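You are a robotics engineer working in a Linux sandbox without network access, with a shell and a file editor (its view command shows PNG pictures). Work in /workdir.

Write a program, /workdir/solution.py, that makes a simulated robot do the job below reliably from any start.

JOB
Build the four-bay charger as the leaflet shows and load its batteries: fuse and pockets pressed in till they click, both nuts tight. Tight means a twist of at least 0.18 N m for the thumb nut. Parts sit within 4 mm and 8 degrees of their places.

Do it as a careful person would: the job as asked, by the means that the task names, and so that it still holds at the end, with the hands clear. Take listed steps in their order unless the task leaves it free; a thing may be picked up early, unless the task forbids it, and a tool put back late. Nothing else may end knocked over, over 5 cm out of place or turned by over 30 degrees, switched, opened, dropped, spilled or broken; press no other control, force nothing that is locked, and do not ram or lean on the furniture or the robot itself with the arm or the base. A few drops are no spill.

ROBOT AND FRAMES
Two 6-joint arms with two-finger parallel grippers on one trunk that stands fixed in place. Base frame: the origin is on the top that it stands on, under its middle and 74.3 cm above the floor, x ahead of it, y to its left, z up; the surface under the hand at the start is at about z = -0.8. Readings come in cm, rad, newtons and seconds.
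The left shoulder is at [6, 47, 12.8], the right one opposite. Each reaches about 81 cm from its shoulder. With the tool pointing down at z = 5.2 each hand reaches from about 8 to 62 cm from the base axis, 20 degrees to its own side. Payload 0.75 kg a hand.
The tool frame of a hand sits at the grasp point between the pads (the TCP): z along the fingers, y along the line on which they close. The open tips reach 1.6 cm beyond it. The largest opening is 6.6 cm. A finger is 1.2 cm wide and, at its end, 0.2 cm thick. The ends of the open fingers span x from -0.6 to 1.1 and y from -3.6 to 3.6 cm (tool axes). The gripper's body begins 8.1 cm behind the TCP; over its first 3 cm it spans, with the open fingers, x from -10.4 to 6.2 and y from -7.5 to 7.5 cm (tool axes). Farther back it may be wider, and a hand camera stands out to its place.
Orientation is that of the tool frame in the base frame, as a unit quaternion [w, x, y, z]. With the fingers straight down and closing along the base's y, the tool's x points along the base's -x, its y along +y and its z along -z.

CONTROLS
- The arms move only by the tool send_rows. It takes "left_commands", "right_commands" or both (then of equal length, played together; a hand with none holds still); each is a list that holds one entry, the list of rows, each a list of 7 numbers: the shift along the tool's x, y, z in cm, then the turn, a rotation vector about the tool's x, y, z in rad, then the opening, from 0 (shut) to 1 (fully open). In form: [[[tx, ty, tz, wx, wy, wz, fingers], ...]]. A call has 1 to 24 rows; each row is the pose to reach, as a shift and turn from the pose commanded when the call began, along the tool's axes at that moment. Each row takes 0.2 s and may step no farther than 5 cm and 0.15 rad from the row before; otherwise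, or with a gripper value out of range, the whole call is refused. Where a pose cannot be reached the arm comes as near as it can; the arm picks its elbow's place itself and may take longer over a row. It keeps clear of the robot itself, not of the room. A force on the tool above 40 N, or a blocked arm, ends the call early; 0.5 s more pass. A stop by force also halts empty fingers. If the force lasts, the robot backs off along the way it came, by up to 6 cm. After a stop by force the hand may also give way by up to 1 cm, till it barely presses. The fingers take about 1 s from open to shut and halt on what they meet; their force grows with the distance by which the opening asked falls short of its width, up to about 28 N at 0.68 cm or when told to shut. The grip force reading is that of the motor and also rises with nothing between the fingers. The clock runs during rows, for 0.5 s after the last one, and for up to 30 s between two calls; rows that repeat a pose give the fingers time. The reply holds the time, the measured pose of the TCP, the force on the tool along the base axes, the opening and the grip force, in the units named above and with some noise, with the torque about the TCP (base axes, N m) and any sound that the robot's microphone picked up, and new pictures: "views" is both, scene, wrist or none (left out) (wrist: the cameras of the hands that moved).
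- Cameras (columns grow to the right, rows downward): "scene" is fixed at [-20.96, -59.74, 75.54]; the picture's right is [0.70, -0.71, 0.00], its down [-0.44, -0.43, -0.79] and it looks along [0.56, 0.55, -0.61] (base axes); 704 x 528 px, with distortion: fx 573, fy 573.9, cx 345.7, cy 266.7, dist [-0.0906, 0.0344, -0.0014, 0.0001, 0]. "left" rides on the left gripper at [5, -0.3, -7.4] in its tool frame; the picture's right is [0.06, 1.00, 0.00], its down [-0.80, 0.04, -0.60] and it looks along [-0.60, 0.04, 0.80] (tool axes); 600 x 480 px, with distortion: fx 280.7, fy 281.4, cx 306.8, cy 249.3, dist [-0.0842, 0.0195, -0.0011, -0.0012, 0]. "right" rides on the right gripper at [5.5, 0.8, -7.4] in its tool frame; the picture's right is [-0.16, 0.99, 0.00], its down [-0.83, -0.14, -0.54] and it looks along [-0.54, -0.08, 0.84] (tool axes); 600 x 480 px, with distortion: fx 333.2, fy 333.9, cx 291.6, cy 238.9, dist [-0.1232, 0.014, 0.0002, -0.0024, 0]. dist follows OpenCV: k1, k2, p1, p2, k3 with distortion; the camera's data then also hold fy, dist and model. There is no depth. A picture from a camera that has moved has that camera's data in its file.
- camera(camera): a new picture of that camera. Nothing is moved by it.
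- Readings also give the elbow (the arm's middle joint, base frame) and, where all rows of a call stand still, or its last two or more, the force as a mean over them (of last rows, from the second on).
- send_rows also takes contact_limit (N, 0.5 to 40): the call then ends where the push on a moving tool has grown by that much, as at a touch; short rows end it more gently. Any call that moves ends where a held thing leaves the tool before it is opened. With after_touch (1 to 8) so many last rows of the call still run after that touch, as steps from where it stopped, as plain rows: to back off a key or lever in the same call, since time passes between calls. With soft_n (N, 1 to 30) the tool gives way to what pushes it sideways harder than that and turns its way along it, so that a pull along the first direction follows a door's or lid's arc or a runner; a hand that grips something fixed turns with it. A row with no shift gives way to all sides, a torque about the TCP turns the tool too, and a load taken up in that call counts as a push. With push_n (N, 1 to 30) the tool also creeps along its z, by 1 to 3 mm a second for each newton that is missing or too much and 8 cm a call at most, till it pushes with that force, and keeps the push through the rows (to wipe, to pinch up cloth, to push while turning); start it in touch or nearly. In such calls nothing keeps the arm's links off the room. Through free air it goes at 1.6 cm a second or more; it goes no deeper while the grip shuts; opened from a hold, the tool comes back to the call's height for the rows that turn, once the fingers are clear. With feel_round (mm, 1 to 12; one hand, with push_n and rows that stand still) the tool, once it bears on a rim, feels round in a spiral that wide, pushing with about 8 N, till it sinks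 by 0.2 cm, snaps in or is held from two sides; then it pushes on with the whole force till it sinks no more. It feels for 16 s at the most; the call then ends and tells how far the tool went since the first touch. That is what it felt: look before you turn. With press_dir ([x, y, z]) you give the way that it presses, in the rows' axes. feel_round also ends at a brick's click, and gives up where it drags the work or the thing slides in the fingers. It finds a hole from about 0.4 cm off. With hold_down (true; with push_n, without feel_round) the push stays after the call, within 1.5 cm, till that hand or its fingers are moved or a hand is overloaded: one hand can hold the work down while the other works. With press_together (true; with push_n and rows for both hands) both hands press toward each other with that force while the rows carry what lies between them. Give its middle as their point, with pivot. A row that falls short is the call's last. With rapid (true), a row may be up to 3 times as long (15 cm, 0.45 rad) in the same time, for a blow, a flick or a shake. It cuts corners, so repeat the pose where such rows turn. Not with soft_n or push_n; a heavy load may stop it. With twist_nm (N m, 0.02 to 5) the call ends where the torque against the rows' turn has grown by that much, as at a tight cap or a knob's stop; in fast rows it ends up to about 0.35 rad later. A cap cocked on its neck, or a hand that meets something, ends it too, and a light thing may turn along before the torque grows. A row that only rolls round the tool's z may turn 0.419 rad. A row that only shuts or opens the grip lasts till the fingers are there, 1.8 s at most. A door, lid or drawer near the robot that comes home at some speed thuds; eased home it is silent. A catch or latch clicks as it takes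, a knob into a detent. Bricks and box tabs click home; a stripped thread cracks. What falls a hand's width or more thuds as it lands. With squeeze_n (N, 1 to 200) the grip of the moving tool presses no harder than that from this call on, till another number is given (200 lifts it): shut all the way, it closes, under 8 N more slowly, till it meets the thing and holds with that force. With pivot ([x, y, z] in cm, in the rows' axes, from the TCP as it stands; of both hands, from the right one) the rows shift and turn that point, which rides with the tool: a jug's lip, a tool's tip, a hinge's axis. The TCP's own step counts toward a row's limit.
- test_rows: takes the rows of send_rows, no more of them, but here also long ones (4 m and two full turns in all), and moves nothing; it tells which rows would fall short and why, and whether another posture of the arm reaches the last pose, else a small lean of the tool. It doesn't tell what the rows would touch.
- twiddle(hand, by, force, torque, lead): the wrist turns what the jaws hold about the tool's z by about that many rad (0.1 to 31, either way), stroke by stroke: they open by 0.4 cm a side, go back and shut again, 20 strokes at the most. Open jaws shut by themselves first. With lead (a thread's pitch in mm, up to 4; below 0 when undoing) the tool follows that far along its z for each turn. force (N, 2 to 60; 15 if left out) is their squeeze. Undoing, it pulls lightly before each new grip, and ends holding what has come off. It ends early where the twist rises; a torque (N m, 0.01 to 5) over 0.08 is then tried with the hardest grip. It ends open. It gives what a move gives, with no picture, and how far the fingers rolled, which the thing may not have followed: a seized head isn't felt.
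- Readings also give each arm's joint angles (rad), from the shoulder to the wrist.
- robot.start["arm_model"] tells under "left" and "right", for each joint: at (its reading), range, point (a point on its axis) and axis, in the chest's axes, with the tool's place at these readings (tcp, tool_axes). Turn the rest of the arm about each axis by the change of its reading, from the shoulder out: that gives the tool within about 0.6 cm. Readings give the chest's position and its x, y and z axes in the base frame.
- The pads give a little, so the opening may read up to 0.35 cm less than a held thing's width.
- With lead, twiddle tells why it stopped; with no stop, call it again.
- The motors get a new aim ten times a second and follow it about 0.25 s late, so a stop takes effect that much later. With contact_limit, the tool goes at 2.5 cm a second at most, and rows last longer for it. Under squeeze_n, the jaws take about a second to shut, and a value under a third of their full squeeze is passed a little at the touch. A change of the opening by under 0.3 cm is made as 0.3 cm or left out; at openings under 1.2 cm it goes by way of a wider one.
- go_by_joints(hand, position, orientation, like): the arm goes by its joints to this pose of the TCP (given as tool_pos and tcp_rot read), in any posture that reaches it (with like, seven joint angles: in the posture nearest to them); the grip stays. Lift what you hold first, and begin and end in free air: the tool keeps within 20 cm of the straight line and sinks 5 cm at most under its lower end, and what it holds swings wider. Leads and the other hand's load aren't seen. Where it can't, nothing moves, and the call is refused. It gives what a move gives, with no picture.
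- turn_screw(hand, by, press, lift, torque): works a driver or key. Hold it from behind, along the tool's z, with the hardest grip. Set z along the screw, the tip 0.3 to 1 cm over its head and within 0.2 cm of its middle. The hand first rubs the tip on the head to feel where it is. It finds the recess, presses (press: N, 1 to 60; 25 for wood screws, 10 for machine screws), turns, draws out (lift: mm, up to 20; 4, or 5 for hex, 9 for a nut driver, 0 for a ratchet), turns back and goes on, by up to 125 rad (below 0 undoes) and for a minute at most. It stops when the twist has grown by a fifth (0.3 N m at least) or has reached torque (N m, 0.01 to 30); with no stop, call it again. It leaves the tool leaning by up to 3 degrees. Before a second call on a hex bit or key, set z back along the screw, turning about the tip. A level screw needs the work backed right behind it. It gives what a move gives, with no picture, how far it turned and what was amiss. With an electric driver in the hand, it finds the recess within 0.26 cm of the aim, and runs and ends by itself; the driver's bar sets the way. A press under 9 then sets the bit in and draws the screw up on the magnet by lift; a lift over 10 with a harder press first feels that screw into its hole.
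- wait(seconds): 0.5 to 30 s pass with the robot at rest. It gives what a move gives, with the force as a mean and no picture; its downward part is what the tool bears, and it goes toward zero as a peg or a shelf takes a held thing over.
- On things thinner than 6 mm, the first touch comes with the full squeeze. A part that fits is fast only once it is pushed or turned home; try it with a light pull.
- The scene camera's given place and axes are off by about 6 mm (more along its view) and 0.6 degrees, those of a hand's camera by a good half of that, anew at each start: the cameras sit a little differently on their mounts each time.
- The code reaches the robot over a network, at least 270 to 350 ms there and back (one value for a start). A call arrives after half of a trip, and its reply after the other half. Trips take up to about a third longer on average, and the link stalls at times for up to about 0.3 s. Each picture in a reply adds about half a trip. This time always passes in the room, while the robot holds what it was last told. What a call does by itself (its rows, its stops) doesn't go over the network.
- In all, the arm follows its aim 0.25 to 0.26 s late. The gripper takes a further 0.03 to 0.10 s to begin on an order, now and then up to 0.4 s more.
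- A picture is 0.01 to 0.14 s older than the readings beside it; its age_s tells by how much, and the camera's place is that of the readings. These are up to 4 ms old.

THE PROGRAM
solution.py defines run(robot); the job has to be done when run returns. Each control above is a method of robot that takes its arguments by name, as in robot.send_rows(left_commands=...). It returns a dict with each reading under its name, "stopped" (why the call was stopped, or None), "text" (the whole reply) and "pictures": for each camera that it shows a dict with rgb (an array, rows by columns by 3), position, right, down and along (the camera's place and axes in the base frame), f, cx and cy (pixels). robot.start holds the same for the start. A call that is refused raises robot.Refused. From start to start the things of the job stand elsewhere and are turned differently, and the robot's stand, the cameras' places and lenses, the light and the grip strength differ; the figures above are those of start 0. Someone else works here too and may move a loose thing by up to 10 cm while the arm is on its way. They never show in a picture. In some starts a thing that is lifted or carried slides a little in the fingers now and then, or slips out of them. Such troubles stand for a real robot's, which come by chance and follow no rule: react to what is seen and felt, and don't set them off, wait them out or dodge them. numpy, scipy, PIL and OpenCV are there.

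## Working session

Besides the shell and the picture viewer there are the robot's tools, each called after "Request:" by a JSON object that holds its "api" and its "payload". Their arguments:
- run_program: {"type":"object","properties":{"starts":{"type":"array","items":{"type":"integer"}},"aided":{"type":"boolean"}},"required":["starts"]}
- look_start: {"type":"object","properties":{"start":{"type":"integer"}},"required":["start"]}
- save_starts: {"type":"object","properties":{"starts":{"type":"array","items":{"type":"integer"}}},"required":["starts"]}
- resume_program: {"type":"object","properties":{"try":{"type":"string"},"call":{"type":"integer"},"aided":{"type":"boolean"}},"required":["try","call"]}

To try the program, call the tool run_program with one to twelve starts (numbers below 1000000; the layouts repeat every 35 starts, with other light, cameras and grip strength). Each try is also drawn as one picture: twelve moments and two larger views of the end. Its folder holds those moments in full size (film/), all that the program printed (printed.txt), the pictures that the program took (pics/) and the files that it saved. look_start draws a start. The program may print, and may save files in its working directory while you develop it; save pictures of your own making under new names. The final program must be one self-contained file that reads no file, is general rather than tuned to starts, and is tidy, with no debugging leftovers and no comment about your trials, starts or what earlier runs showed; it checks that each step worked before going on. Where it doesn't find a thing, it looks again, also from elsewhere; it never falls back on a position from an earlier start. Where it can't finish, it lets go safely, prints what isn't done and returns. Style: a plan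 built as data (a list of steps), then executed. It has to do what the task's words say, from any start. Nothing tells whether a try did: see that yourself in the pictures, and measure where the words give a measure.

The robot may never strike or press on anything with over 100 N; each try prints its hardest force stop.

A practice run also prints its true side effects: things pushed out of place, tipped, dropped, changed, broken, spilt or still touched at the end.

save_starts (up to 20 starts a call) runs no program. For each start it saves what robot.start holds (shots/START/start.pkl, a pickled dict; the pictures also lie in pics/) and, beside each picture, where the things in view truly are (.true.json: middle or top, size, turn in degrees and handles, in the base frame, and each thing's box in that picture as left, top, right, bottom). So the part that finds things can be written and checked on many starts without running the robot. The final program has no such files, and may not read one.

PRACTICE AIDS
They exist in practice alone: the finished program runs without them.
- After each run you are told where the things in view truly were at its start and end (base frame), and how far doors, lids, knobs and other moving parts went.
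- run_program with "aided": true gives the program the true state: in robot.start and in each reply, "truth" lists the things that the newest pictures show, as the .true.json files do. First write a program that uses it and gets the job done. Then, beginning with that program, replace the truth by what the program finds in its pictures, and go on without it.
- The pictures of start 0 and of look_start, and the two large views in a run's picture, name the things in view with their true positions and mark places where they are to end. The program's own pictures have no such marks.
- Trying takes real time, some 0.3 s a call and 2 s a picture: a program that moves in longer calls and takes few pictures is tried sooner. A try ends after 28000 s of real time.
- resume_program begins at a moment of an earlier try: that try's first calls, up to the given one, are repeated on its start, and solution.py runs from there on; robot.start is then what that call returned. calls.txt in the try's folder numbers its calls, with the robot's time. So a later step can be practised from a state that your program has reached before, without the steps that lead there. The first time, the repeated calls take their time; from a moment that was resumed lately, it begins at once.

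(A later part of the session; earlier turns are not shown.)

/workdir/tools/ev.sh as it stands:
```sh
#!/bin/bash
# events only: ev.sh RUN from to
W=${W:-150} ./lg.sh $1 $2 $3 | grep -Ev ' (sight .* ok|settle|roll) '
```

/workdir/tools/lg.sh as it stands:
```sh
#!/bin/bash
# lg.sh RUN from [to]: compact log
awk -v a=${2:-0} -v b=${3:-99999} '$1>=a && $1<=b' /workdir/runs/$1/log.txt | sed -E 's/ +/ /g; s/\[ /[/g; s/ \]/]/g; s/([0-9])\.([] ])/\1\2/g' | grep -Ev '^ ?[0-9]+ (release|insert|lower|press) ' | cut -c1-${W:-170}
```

Request:
{"api": "run_program", "payload": {"starts": [46,47,48,50,51,52,54,78], "aided": true}}

```text
start 46: the program ran to its end; ended at 3348 s after 1654 calls; force stops 0; side effects: none; picture: runs/047_start46/film.png
truly, at the start (base frame, cm): charger chassis middle [34.4, 3.2, 3.5], turned -80.0 degrees; power supply middle [23.0, 23.7, 1.6], turned -88.0 degrees; circuit card middle [48.5, 12.1, 2.4], turned 97.0 degrees; circuit card middle [49.0, 8.7, 2.4], turned -84.0 degrees; cooling fan middle [20.1, 11.0, 1.9], turned -148.0 degrees; capacitor middle [46.6, -7.7, 1.6], turned -176.0 degrees; charger cover middle [42.0, 26.9, 3.6], turned -81.0 degrees; training pack middle [21.4, -33.5, 4.0], turned 99.0 degrees; training pack middle [25.7, -32.8, 4.0], turned 99.0 degrees; training pack middle [30.0, -32.0, 4.0], turned 99.0 degrees; training pack middle [34.3, -31.3, 4.0], turned 99.0 degrees; fuse middle [25.5, -14.2, 0.4], turned 6.0 degrees; thumb nut middle [33.8, -12.6, 0.7], turned -163.0 degrees; thumb nut middle [13.6, -4.4, 0.7], turned 149.0 degrees; battery pocket middle [12.6, 17.1, 1.1], turned 88.0 degrees; battery pocket middle [28.4, 36.2, 1.1], turned 46.0 degrees
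truly, at the end (base frame, cm): charger chassis middle [33.8, 2.8, 3.5], turned -84.0 degrees; charger cover middle [33.8, 2.8, 4.4], turned 96.0 degrees; training pack middle [37.9, 7.2, 9.5], turned -84.0 degrees; training pack middle [29.0, 6.2, 9.5], turned -84.0 degrees; training pack middle [38.7, -0.5, 9.5], turned -84.0 degrees; training pack middle [29.9, -1.4, 9.5], turned -84.0 degrees; thumb nut middle [34.7, -5.5, 6.5], turned -175.0 degrees; thumb nut middle [32.9, 11.1, 6.5], turned -97.0 degrees; battery pocket middle [29.8, -1.5, 6.6], turned -84.0 degrees; battery pocket middle [37.9, 7.2, 6.6], turned 96.0 degrees; battery pocket middle [29.0, 6.2, 6.6], turned 96.0 degrees; battery pocket middle [38.7, -0.6, 6.6], turned 96.0 degrees; knurled collar middle [37.2, -47.5, 0.7], turned 92.0 degrees; cross hub middle [24.8, -47.1, 0.9], turned -72.0 degrees; battery holder middle [27.9, -32.4, 1.0], turned 9.0 degrees; loading coil middle [50.0, -42.5, 2.6], turned 58.0 degrees
175 The card: it slipped in the fingers.
226 The card: no grip brings it to its seat.
304 The power supply: it slipped in the fingers.
375 The capacitor: it is not where it was.
433 The fan: it slipped in the fingers.
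781 The nut: it slipped in the fingers.
1156 The pocket: it came down on the rim.
1413 The pack: it slipped in the fingers.
1468 The pack: it is the wrong way round.
DONE
cpu 359

start 47: the program ran to its end; ended at 4186 s after 2106 calls; force stops 0; side effects: none; picture: runs/047_start47/film.png
truly, at the start (base frame, cm): charger chassis middle [22.0, 6.9, 3.6], turned -85.0 degrees; power supply middle [12.1, 33.3, 1.6], turned -141.0 degrees; circuit card middle [33.1, 19.0, 2.5], turned 104.0 degrees; circuit card middle [33.9, 15.6, 2.5], turned 104.0 degrees; circuit card middle [34.8, 12.1, 2.5], turned 106.0 degrees; circuit card middle [34.4, 9.7, 2.5], turned 101.0 degrees; cooling fan middle [19.1, -8.0, 1.9], turned -21.0 degrees; capacitor middle [9.4, -8.5, 1.6], turned 67.0 degrees; charger cover middle [36.3, 43.5, 3.7], turned 173.0 degrees; training pack middle [21.2, -25.7, 4.2], turned 90.0 degrees; training pack middle [25.8, -25.7, 4.2], turned 90.0 degrees; training pack middle [30.3, -25.7, 4.2], turned 90.0 degrees; training pack middle [34.9, -25.7, 4.2], turned 90.0 degrees; fuse middle [30.0, -6.7, 0.3], turned 149.0 degrees; thumb nut middle [16.2, -35.1, 0.7], turned -57.0 degrees; thumb nut middle [35.5, -16.2, 0.7], turned -18.0 degrees
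truly, at the end (base frame, cm): charger chassis middle [21.9, 7.1, 3.6], turned -84.0 degrees; circuit card middle [35.6, 0.7, 0.3], turned -14.0 degrees; charger cover middle [21.9, 7.2, 4.5], turned 97.0 degrees; training pack middle [26.0, 11.7, 9.9], turned -83.0 degrees; training pack middle [16.7, 10.7, 9.9], turned -83.0 degrees; training pack middle [26.9, 3.7, 9.9], turned -84.0 degrees; training pack middle [17.7, 2.6, 9.9], turned -83.0 degrees; thumb nut middle [20.9, 15.8, 6.7], turned 18.0 degrees; thumb nut middle [24.6, -7.3, 0.7], turned -91.0 degrees; battery pocket middle [27.0, 3.7, 6.8], turned 97.0 degrees; battery pocket middle [17.7, 2.6, 6.8], turned 97.0 degrees; battery pocket middle [26.0, 11.7, 6.8], turned -83.0 degrees; battery pocket middle [16.8, 10.6, 6.8], turned 96.0 degrees; loading coil middle [34.6, -40.4, 2.4], turned 131.0 degrees; knurled collar middle [28.6, -44.1, 0.6], turned 78.0 degrees; insulator middle [40.6, -46.3, 0.8], turned -42.0 degrees
111 The card: it slipped in the fingers.
499 The card: it is not where it was.
GAVE UP at step 3 the card could not be fitted
756 The power supply: it slipped in the fingers.
832 The capacitor: it slipped in the fingers.
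870 The capacitor: it is upside down.
1098 The nut: it slipped in the fingers.
GAVE UP at step 10 the nut could not be fitted
1994 The pack: it slipped in the fingers.
DONE
cpu 611

start 48: the program ran to its end; ended at 2970 s after 1672 calls; force stops 0; side effects: none; picture: runs/047_start48/film.png
truly, at the start (base frame, cm): charger chassis middle [31.5, -7.9, 2.9], turned -99.0 degrees; power supply middle [47.7, 13.8, 0.9], turned -42.0 degrees; circuit card middle [46.0, 5.0, 1.8], turned 83.0 degrees; circuit card middle [45.6, 1.5, 1.8], turned 83.0 degrees; circuit card middle [45.6, -0.8, 1.8], turned 80.0 degrees; circuit card middle [43.9, -4.2, 1.8], turned 79.0 degrees; cooling fan middle [40.2, -21.4, 1.2], turned -90.0 degrees; capacitor middle [17.7, -33.2, 1.0], turned 76.0 degrees; charger cover middle [46.8, 36.7, 3.0], turned -156.0 degrees; training pack middle [24.1, -38.4, 3.5], turned 75.0 degrees; training pack middle [28.6, -39.6, 3.5], turned -105.0 degrees; training pack middle [33.0, -40.7, 3.5], turned 75.0 degrees; training pack middle [37.4, -41.9, 3.5], turned 75.0 degrees; fuse middle [12.5, -5.9, -0.3], turned -27.0 degrees; thumb nut middle [45.9, -29.2, 0.0], turned 116.0 degrees; thumb nut middle [24.9, -31.0, 0.0], turned -175.0 degrees
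truly, at the end (base frame, cm): charger chassis middle [31.2, -8.0, 2.9], turned -100.0 degrees; charger cover middle [31.3, -8.2, 3.8], turned 80.0 degrees; training pack middle [36.6, -4.9, 9.3], turned -100.0 degrees; training pack middle [27.3, -3.3, 9.3], turned -100.0 degrees; training pack middle [25.9, -11.4, 9.3], turned -100.0 degrees; training pack middle [35.2, -12.9, 9.3], turned -100.0 degrees; thumb nut middle [29.7, -16.7, 6.1], turned -92.0 degrees; thumb nut middle [32.7, 0.6, 6.1], turned -21.0 degrees; battery pocket middle [36.6, -4.9, 6.2], turned 80.0 degrees; battery pocket middle [26.0, -11.4, 6.2], turned -100.0 degrees; battery pocket middle [27.4, -3.3, 6.2], turned 80.0 degrees; battery pocket middle [35.2, -13.0, 6.2], turned -100.0 degrees; loading coil middle [37.8, -52.6, 1.7], turned 136.0 degrees; battery holder middle [30.8, -40.1, 0.3], turned -15.0 degrees; knurled collar middle [32.6, -57.0, -0.1], turned 134.0 degrees; cross hub middle [21.4, -52.8, 0.1], turned -55.0 degrees
343 The fuse: it slipped in the fingers.
1525 The pack: it slipped in the fingers.
1625 The pack: it came down on the rim.
DONE
cpu 259

start 50: the program ran to its end; ended at 2351 s after 1227 calls; force stops 0; side effects: none; picture: runs/047_start50/film.png
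truly, at the start (base frame, cm): charger chassis middle [27.2, -12.5, 3.4], turned -94.0 degrees; power supply middle [21.4, 10.8, 1.5], turned 104.0 degrees; circuit card middle [40.5, -11.9, 2.4], turned 88.0 degrees; circuit card middle [40.7, -14.0, 2.4], turned 86.0 degrees; circuit card middle [40.2, -18.8, 2.4], turned 88.0 degrees; circuit card middle [40.1, -22.2, 2.4], turned 88.0 degrees; cooling fan middle [42.8, -30.3, 1.8], turned 23.0 degrees; capacitor middle [15.0, -35.2, 1.6], turned 127.0 degrees; charger cover middle [54.8, 21.1, 3.6], turned 103.0 degrees; training pack middle [20.4, -47.1, 4.0], turned 95.0 degrees; training pack middle [24.8, -46.7, 4.0], turned 92.0 degrees; training pack middle [29.2, -46.4, 4.0], turned 95.0 degrees; training pack middle [33.6, -46.0, 4.0], turned 95.0 degrees; fuse middle [46.8, -38.7, 0.3], turned 18.0 degrees; thumb nut middle [39.8, 13.6, 0.7], turned 40.0 degrees; thumb nut middle [25.1, -36.7, 0.7], turned -71.0 degrees
truly, at the end (base frame, cm): charger chassis middle [27.0, -12.6, 3.4], turned -96.0 degrees; charger cover middle [27.1, -12.7, 4.3], turned 84.0 degrees; training pack middle [22.2, -16.1, 9.6], turned -96.0 degrees; training pack middle [31.2, -17.0, 9.6], turned -96.0 degrees; training pack middle [23.1, -8.3, 9.6], turned -96.0 degrees; training pack middle [32.0, -9.3, 9.6], turned -96.0 degrees; thumb nut middle [26.1, -21.0, 6.5], turned 5.0 degrees; thumb nut middle [27.9, -4.2, 6.5], turned -42.0 degrees; battery pocket middle [32.0, -9.3, 6.6], turned -96.0 degrees; battery pocket middle [23.1, -8.3, 6.6], turned 84.0 degrees; battery pocket middle [22.2, -16.1, 6.6], turned 84.0 degrees; battery pocket middle [31.1, -17.1, 6.6], turned -96.0 degrees; battery holder middle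 [26.9, -46.6, 0.9], turned 4.0 degrees; fuse holder middle [36.9, -31.5, 0.8], turned -47.0 degrees; loading coil middle [40.9, -60.3, 2.4], turned 46.0 degrees; new display middle [41.2, 61.8, 2.5], turned -94.0 degrees
115 The card: it slipped in the fingers.
475 The nut: it slipped in the fingers.
DONE
cpu 203

start 51: the program ran to its end; ended at 2359 s after 1121 calls; force stops 0; side effects: none; picture: runs/047_start51/film.png
truly, at the start (base frame, cm): charger chassis middle [31.4, 1.1, 3.4], turned -95.0 degrees; power supply middle [13.4, -22.6, 1.3], turned 176.0 degrees; circuit card middle [46.4, -5.3, 2.2], turned 98.0 degrees; circuit card middle [46.4, -8.6, 2.2], turned 90.0 degrees; circuit card middle [47.2, -10.7, 2.2], turned 95.0 degrees; circuit card middle [47.5, -14.4, 2.2], turned 95.0 degrees; cooling fan middle [29.8, -33.9, 1.6], turned 114.0 degrees; capacitor middle [11.9, -14.1, 1.4], turned 17.0 degrees; charger cover middle [46.2, 27.6, 3.5], turned -89.0 degrees; training pack middle [36.0, -29.1, 4.0], turned 98.0 degrees; training pack middle [40.8, -28.5, 4.0], turned 98.0 degrees; training pack middle [45.5, -27.8, 4.0], turned 98.0 degrees; training pack middle [50.2, -27.2, 4.0], turned 98.0 degrees; fuse middle [27.1, -17.4, 0.0], turned -165.0 degrees; thumb nut middle [45.6, 6.8, 0.4], turned 158.0 degrees; thumb nut middle [29.3, -29.3, 0.4], turned 137.0 degrees
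truly, at the end (base frame, cm): charger chassis middle [31.3, 1.1, 3.4], turned -94.0 degrees; power supply middle [35.4, 3.7, 2.1], turned -95.0 degrees; circuit card middle [28.2, 7.7, 2.5], turned 85.0 degrees; circuit card middle [27.9, 4.3, 2.5], turned 85.0 degrees; circuit card middle [27.4, -2.3, 2.5], turned 86.0 degrees; circuit card middle [27.7, 1.0, 2.5], turned 86.0 degrees; cooling fan middle [34.8, -3.3, 2.5], turned -94.0 degrees; charger cover middle [31.3, 1.1, 4.4], turned -95.0 degrees; training pack middle [36.0, -29.1, 4.0], turned 98.0 degrees; training pack middle [40.8, -28.5, 4.0], turned 98.0 degrees; training pack middle [45.5, -27.8, 4.0], turned 98.0 degrees; training pack middle [50.2, -27.2, 4.0], turned 98.0 degrees; thumb nut middle [13.8, 12.8, 0.4], turned 76.0 degrees; thumb nut middle [32.1, 10.2, 6.7], turned -8.0 degrees; battery pocket middle [12.8, 25.6, 0.8], turned 73.0 degrees; battery pocket middle [13.2, 0.5, 0.8], turned 2.0 degrees
236 The power supply: it slipped in the fingers.
474 The nut: it slipped in the fingers.
720 The nut: the fingers came down on something.
1106 The nut: something is in the way where it was to stand.
GAVE UP at step 10 the nut could not be fitted
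cpu 308

start 52: the program ran to its end; ended at 3264 s after 1809 calls; force stops 0; side effects: none; picture: runs/047_start52/film.png
truly, at the start (base frame, cm): charger chassis middle [34.2, -4.3, 3.3], turned -93.0 degrees; power supply middle [27.1, -23.4, 1.4], turned -31.0 degrees; circuit card middle [46.7, 2.1, 2.2], turned 86.0 degrees; circuit card middle [46.9, -0.1, 2.2], turned 81.0 degrees; circuit card middle [46.3, -3.5, 2.2], turned 81.0 degrees; circuit card middle [45.8, -6.9, 2.2], turned 81.0 degrees; cooling fan middle [42.6, -18.8, 1.7], turned 34.0 degrees; capacitor middle [47.2, 14.1, 1.4], turned 179.0 degrees; charger cover middle [44.0, 36.2, 3.4], turned -161.0 degrees; training pack middle [37.0, -33.2, 3.8], turned 62.0 degrees; training pack middle [40.9, -35.3, 3.8], turned 62.0 degrees; training pack middle [44.7, -37.3, 3.8], turned 62.0 degrees; training pack middle [48.5, -39.4, 3.8], turned 60.0 degrees; fuse middle [56.1, -24.9, 0.2], turned 151.0 degrees; thumb nut middle [18.6, -44.1, 0.5], turned -35.0 degrees; thumb nut middle [27.9, -16.7, 0.5], turned -20.0 degrees
truly, at the end (base frame, cm): charger chassis middle [33.6, -4.1, 3.3], turned -91.0 degrees; charger cover middle [33.7, -4.1, 4.2], turned 89.0 degrees; training pack middle [29.3, -0.1, 9.3], turned -91.0 degrees; training pack middle [38.1, -0.2, 9.3], turned -91.0 degrees; training pack middle [38.0, -8.0, 9.3], turned -91.0 degrees; training pack middle [29.3, -7.8, 9.3], turned -91.0 degrees; thumb nut middle [33.7, 4.2, 6.3], turned -55.0 degrees; thumb nut middle [33.5, -12.4, 6.3], turned -23.0 degrees; battery pocket middle [38.1, -8.0, 6.4], turned -91.0 degrees; battery pocket middle [29.3, -0.1, 6.4], turned 90.0 degrees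; battery pocket middle [29.2, -7.9, 6.4], turned 89.0 degrees; battery pocket middle [38.2, -0.3, 6.4], turned 89.0 degrees; knurled collar middle [33.2, -48.5, 0.5], turned 56.0 degrees; loading coil middle [38.2, -53.4, 2.3], turned 62.0 degrees; battery holder middle [42.7, -36.3, 0.8], turned -28.0 degrees; cross hub middle [23.2, -55.5, 0.7], turned -154.0 degrees
240 The power supply: it slipped in the fingers.
496 The nut: it is not where it was.
525 The nut: it slipped in the fingers.
1394 The pocket: it is not where it was.
1493 The pocket: it slipped in the fingers.
DONE
cpu 312

start 54: the program ran to its end; ended at 3110 s after 1302 calls; force stops 0; side effects: none; picture: runs/047_start54/film.png
truly, at the start (base frame, cm): charger chassis middle [26.7, 2.5, 2.8], turned 93.0 degrees; power supply middle [43.3, 16.5, 0.8], turned -19.0 degrees; circuit card middle [44.6, 7.3, 1.7], turned 93.0 degrees; circuit card middle [44.8, 3.6, 1.7], turned 93.0 degrees; circuit card middle [45.0, -0.2, 1.7], turned 93.0 degrees; circuit card middle [45.3, -3.9, 1.7], turned -88.0 degrees; cooling fan middle [33.7, -14.8, 1.1], turned -120.0 degrees; capacitor middle [44.2, -20.9, 0.8], turned 130.0 degrees; charger cover middle [40.0, 33.7, 3.0], turned 106.0 degrees; training pack middle [18.4, -34.7, 3.5], turned 73.0 degrees; training pack middle [23.0, -36.1, 3.5], turned 73.0 degrees; training pack middle [27.5, -37.5, 3.5], turned 72.0 degrees; training pack middle [32.1, -38.9, 3.5], turned 73.0 degrees; fuse middle [24.7, -16.0, -0.5], turned -131.0 degrees; thumb nut middle [46.7, -34.3, -0.1], turned 82.0 degrees; thumb nut middle [45.8, -15.5, -0.1], turned -3.0 degrees
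truly, at the end (base frame, cm): charger chassis middle [26.6, 2.5, 2.8], turned 92.0 degrees; power supply middle [23.0, -0.5, 1.6], turned -88.0 degrees; circuit card middle [30.3, -0.2, 1.9], turned 92.0 degrees; circuit card middle [30.1, 6.3, 1.9], turned 92.0 degrees; circuit card middle [30.5, -3.5, 1.9], turned 92.0 degrees; cooling fan middle [22.6, 6.6, 1.9], turned -88.0 degrees; capacitor middle [22.2, 9.5, 1.7], turned 158.0 degrees; charger cover middle [26.7, 2.6, 3.8], turned -88.0 degrees; training pack middle [18.4, -34.7, 3.5], turned 73.0 degrees; training pack middle [23.0, -36.1, 3.5], turned 73.0 degrees; training pack middle [27.5, -37.5, 3.5], turned 72.0 degrees; training pack middle [32.1, -38.9, 3.5], turned 73.0 degrees; fuse middle [30.0, 9.7, 1.6], turned 92.0 degrees; thumb nut middle [27.0, -6.6, 6.2], turned -65.0 degrees; thumb nut middle [21.9, 0.2, 4.6], turned 92.0 degrees; battery pocket middle [21.2, 34.4, 0.2], turned -157.0 degrees
434 The nut: it slipped in the fingers.
627 The nut: no grip brings it to its seat.
GAVE UP at step 10 the nut could not be fitted
810 The pocket: it came down on the rim.
GAVE UP at step 11 the pocket could not be fitted
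cpu 302

start 78: the program ran to its end; ended at 3042 s after 1438 calls; force stops 0; side effects: none; picture: runs/047_start78/film.png
truly, at the start (base frame, cm): charger chassis middle [19.4, -6.0, 2.5], turned 59.0 degrees; power supply middle [18.6, 30.0, 0.6], turned -85.0 degrees; circuit card middle [50.3, 6.5, 1.5], turned 74.0 degrees; circuit card middle [49.4, 3.2, 1.5], turned 74.0 degrees; circuit card middle [48.4, -0.1, 1.5], turned 74.0 degrees; circuit card middle [47.4, -3.5, 1.5], turned 74.0 degrees; cooling fan middle [11.1, -32.8, 0.9], turned 97.0 degrees; capacitor middle [39.0, -20.9, 0.7], turned 15.0 degrees; charger cover middle [46.1, 25.3, 2.7], turned -93.0 degrees; training pack middle [34.0, -36.5, 3.1], turned 92.0 degrees; training pack middle [38.4, -36.4, 3.1], turned 92.0 degrees; training pack middle [42.8, -36.2, 3.1], turned 92.0 degrees; training pack middle [47.2, -36.0, 3.1], turned 92.0 degrees; fuse middle [26.1, -45.4, -0.6], turned 71.0 degrees; thumb nut middle [19.1, -28.2, -0.2], turned 31.0 degrees; thumb nut middle [48.7, -19.7, -0.2], turned 132.0 degrees
truly, at the end (base frame, cm): charger chassis middle [15.5, -2.2, 2.5], turned 80.0 degrees; charger cover middle [15.5, -2.2, 3.5], turned -100.0 degrees; training pack middle [10.5, -5.2, 8.7], turned 81.0 degrees; training pack middle [19.3, -6.8, 8.7], turned 80.0 degrees; training pack middle [20.7, 0.9, 8.7], turned 80.0 degrees; training pack middle [11.8, 2.5, 8.7], turned 80.0 degrees; thumb nut middle [14.0, -10.5, 5.6], turned -93.0 degrees; thumb nut middle [16.9, 6.1, 5.6], turned 66.0 degrees; battery pocket middle [10.4, -5.3, 5.7], turned 80.0 degrees; battery pocket middle [20.6, 0.9, 5.7], turned -100.0 degrees; battery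 pocket middle [11.7, 2.5, 5.7], turned -100.0 degrees; battery pocket middle [19.2, -6.8, 5.7], turned 80.0 degrees; loading coil middle [40.7, -52.4, 1.7], turned 99.0 degrees; knurled collar middle [31.1, -51.1, -0.3], turned 106.0 degrees; battery holder middle [40.6, -36.3, 0.1], turned 2.0 degrees; cross hub middle [19.3, -51.1, -0.1], turned -49.0 degrees
402 The fuse: it came down on the rim.
829 The pocket: it slipped in the fingers.
1085 The pack: it slipped in the fingers.
1271 The pack: it is not to be seen over its seat.
1326 The pack: it is not where it was.
DONE
cpu 359
```

```bash
cd /workdir/tools; for s in 46 47 48 50 51 52 54 78; do echo "s$s: $(grep -h 'DROP\|left the tool\|slipped' ../runs/047_start$s/log.txt | sed -E 's/^ *([0-9]+) DROP (\w+).*/\1D/; s/^ *([0-9]+) +>>.*left the tool.*/\1L/; s/^ *([0-9]+) !! (The|One) (\w+).*/\1\3/' | xargs)"; done; W=150 ./ev.sh 047_start47 100 560 | grep -v "dip\|grasp\|check" | uniq -f1 | head -40
```

```text
s46: 172D 175card 301D 304power 430D 433fan 778D 781nut 1410D 1413pack
s47: 108D 111card 257D 260card 392card 753D 756power 829D 832capacitor 1095D 1098nut 1994pack
s48: 340D 343fuse 1522D 1525pack
s50: 112D 115card 472D 475nut
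s51: 236power 471D 474nut
s52: 237D 240power 522D 525nut 1150D 1153nut 1491D 1493pocket 1577D 1580pocket
s54: 431D 434nut 607D 610nut
s78: 826D 829pocket 1082D 1085pack 1173D 1176pack
 108 DROP card [33 9 7]
 111 !! The card: it slipped in the fingers.
 112 LAY_DOWN
 128 work seen in 7 T[2 -4 -8] t0
 145 search 0.59 [31 10 1] [1 0.2 0] T[1 -5 1] t90 | 0.59 [31 10 1] [1 0.2 0] T[1 -5 0] t90
 145 CARRY card left final from [33 19] tilt 1 0 w0.79 cost 2.9
 173 STEP 1
 173 CARRY card left final from [34 15] tilt 0 0 w0.79 cost 3.1
 215 STEP 2
 215 CARRY card left final from [35 12] tilt 0 0 w0.79 cost 3.1
 245 STEP 3
 245 CARRY card left via [34 1] from [32 8] tilt 13 0 w3.95 cost 36.9
 257 DROP card [36 -0 6]
 260 !! The card: it slipped in the fingers.
 261 LAY_DOWN
 280 search 0.71 [36 -0 0] [1 -0 0] T[1 -5 1] t89 | 0.71 [36 -0 0] [1 -0 0] T[1 -5 1] t89
 280 CARRY card left via [34 1] from [34 1] tilt 9 8 w4.54 cost 31.8
 300 CARRY card left via [33 1] from [34 1] tilt 0 0 w4.54 cost 31.6
 322 CARRY card right via [33 -3] from [33 0] tilt 7 8 w4.54 cost 31.7
 342 CARRY card right via [35 -3] from [34 -2] tilt 0 0 w4.54 cost 31.9
 363 CARRY card right via [34 -1] from [35 -3] tilt 0 0 w4.54 cost 31.7
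 383 CARRY card right via [33 -0] from [34 -1] tilt 0 0 w4.54 cost 31.6
 392 !! The card: it slipped in the fingers.
 393 LAY_DOWN
 411 work seen in 7 T[2 -4 -7] t0
 427 search 0.74 [35 -1 0] [1 0 0] T[1 -4 1] t89 | 0.74 [35 -1 0] [-1 -0 0] T[1 -4 1] t89
 427 CARRY card left via [34 0] from [33 -1] tilt 9 8 w4.54 cost 31.9
 446 CARRY card left via [34 0] from [34 -0] tilt 8 8 w4.54 cost 31.8
 468 CARRY card left via [34 0] from [34 0] tilt 0 0 w4.54 cost 31.9
 493 CARRY card left via [33 -0] from [34 0] tilt 0 0 w4.54 cost 31.6
 499 sight l card FAIL 0.42 n372 s0.7 [0 0 0 0 0 0] T[1 -5 0] t89
 499 !! The card: it is not where it was.
 514 work seen in 7 T[1 -3 -7] t0
 531 search 0.72 [36 1 0] [1 0 0] T[1 -5 0] t89 | 0.72 [36 1 0] [1 0 0] T[1 -5 0] t89
 531 CARRY card right via [33 -1] from [34 0] tilt 16 15 w4.54 cost 31.8
 550 CARRY card right via [34 -0] from [33 -1] tilt 15 15 w4.54 cost 31.9
```

```bash
cd /workdir; wc -l src/*.py; ls tools; df -h /workdir | tail -1
```

```text
   207 src/a_geometry.py
   155 src/b_models.py
   302 src/c_vision.py
    84 src/d_chain.py
   149 src/e_belief.py
    96 src/f_clutter.py
   414 src/g_arm.py
    91 src/h_views.py
   245 src/i_detect.py
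   111 src/i_hunt.py
   260 src/j_world.py
   221 src/k_grips.py
   122 src/l_survey.py
   500 src/m_work.py
    25 src/n_run.py
  2982 total
__pycache__
build.sh
calib.py
calls.py
ck.py
dev.py
e1.py
e_body.py
e_nut.py
ed.py
ev.sh
ex.py
fake.py
fr.py
full.py
kin_data.py
kin_fit.py
lg.sh
m_chassis.py
m_crop.py
m_finger.py
m_ortho.py
m_pack.py
m_parts.py
m_rack.py
mont.py
q.py
q2.py
rec.py
replay.py
rp.py
shots.py
stub.sh
stubx.sh
sv.py
t_band.py
t_body.py
t_cal.py
t_col.py
t_det.py
t_feas.py
t_fric.py
t_fu.py
t_hunt.py
t_lab.py
t_live.py
t_mark.py
t_mark2.py
t_plan.py
t_push.py
t_route.py
t_s2.py
t_servo.py
t_sight.py
t_surv.py
t_ter.py
t_top.py
t_up.py
t_wall.py
t_why.py
tnut.py
tr.py
tru.py
x.py
z.py
zz.py
/dev/vda        252G   23G   59G  28% /
```

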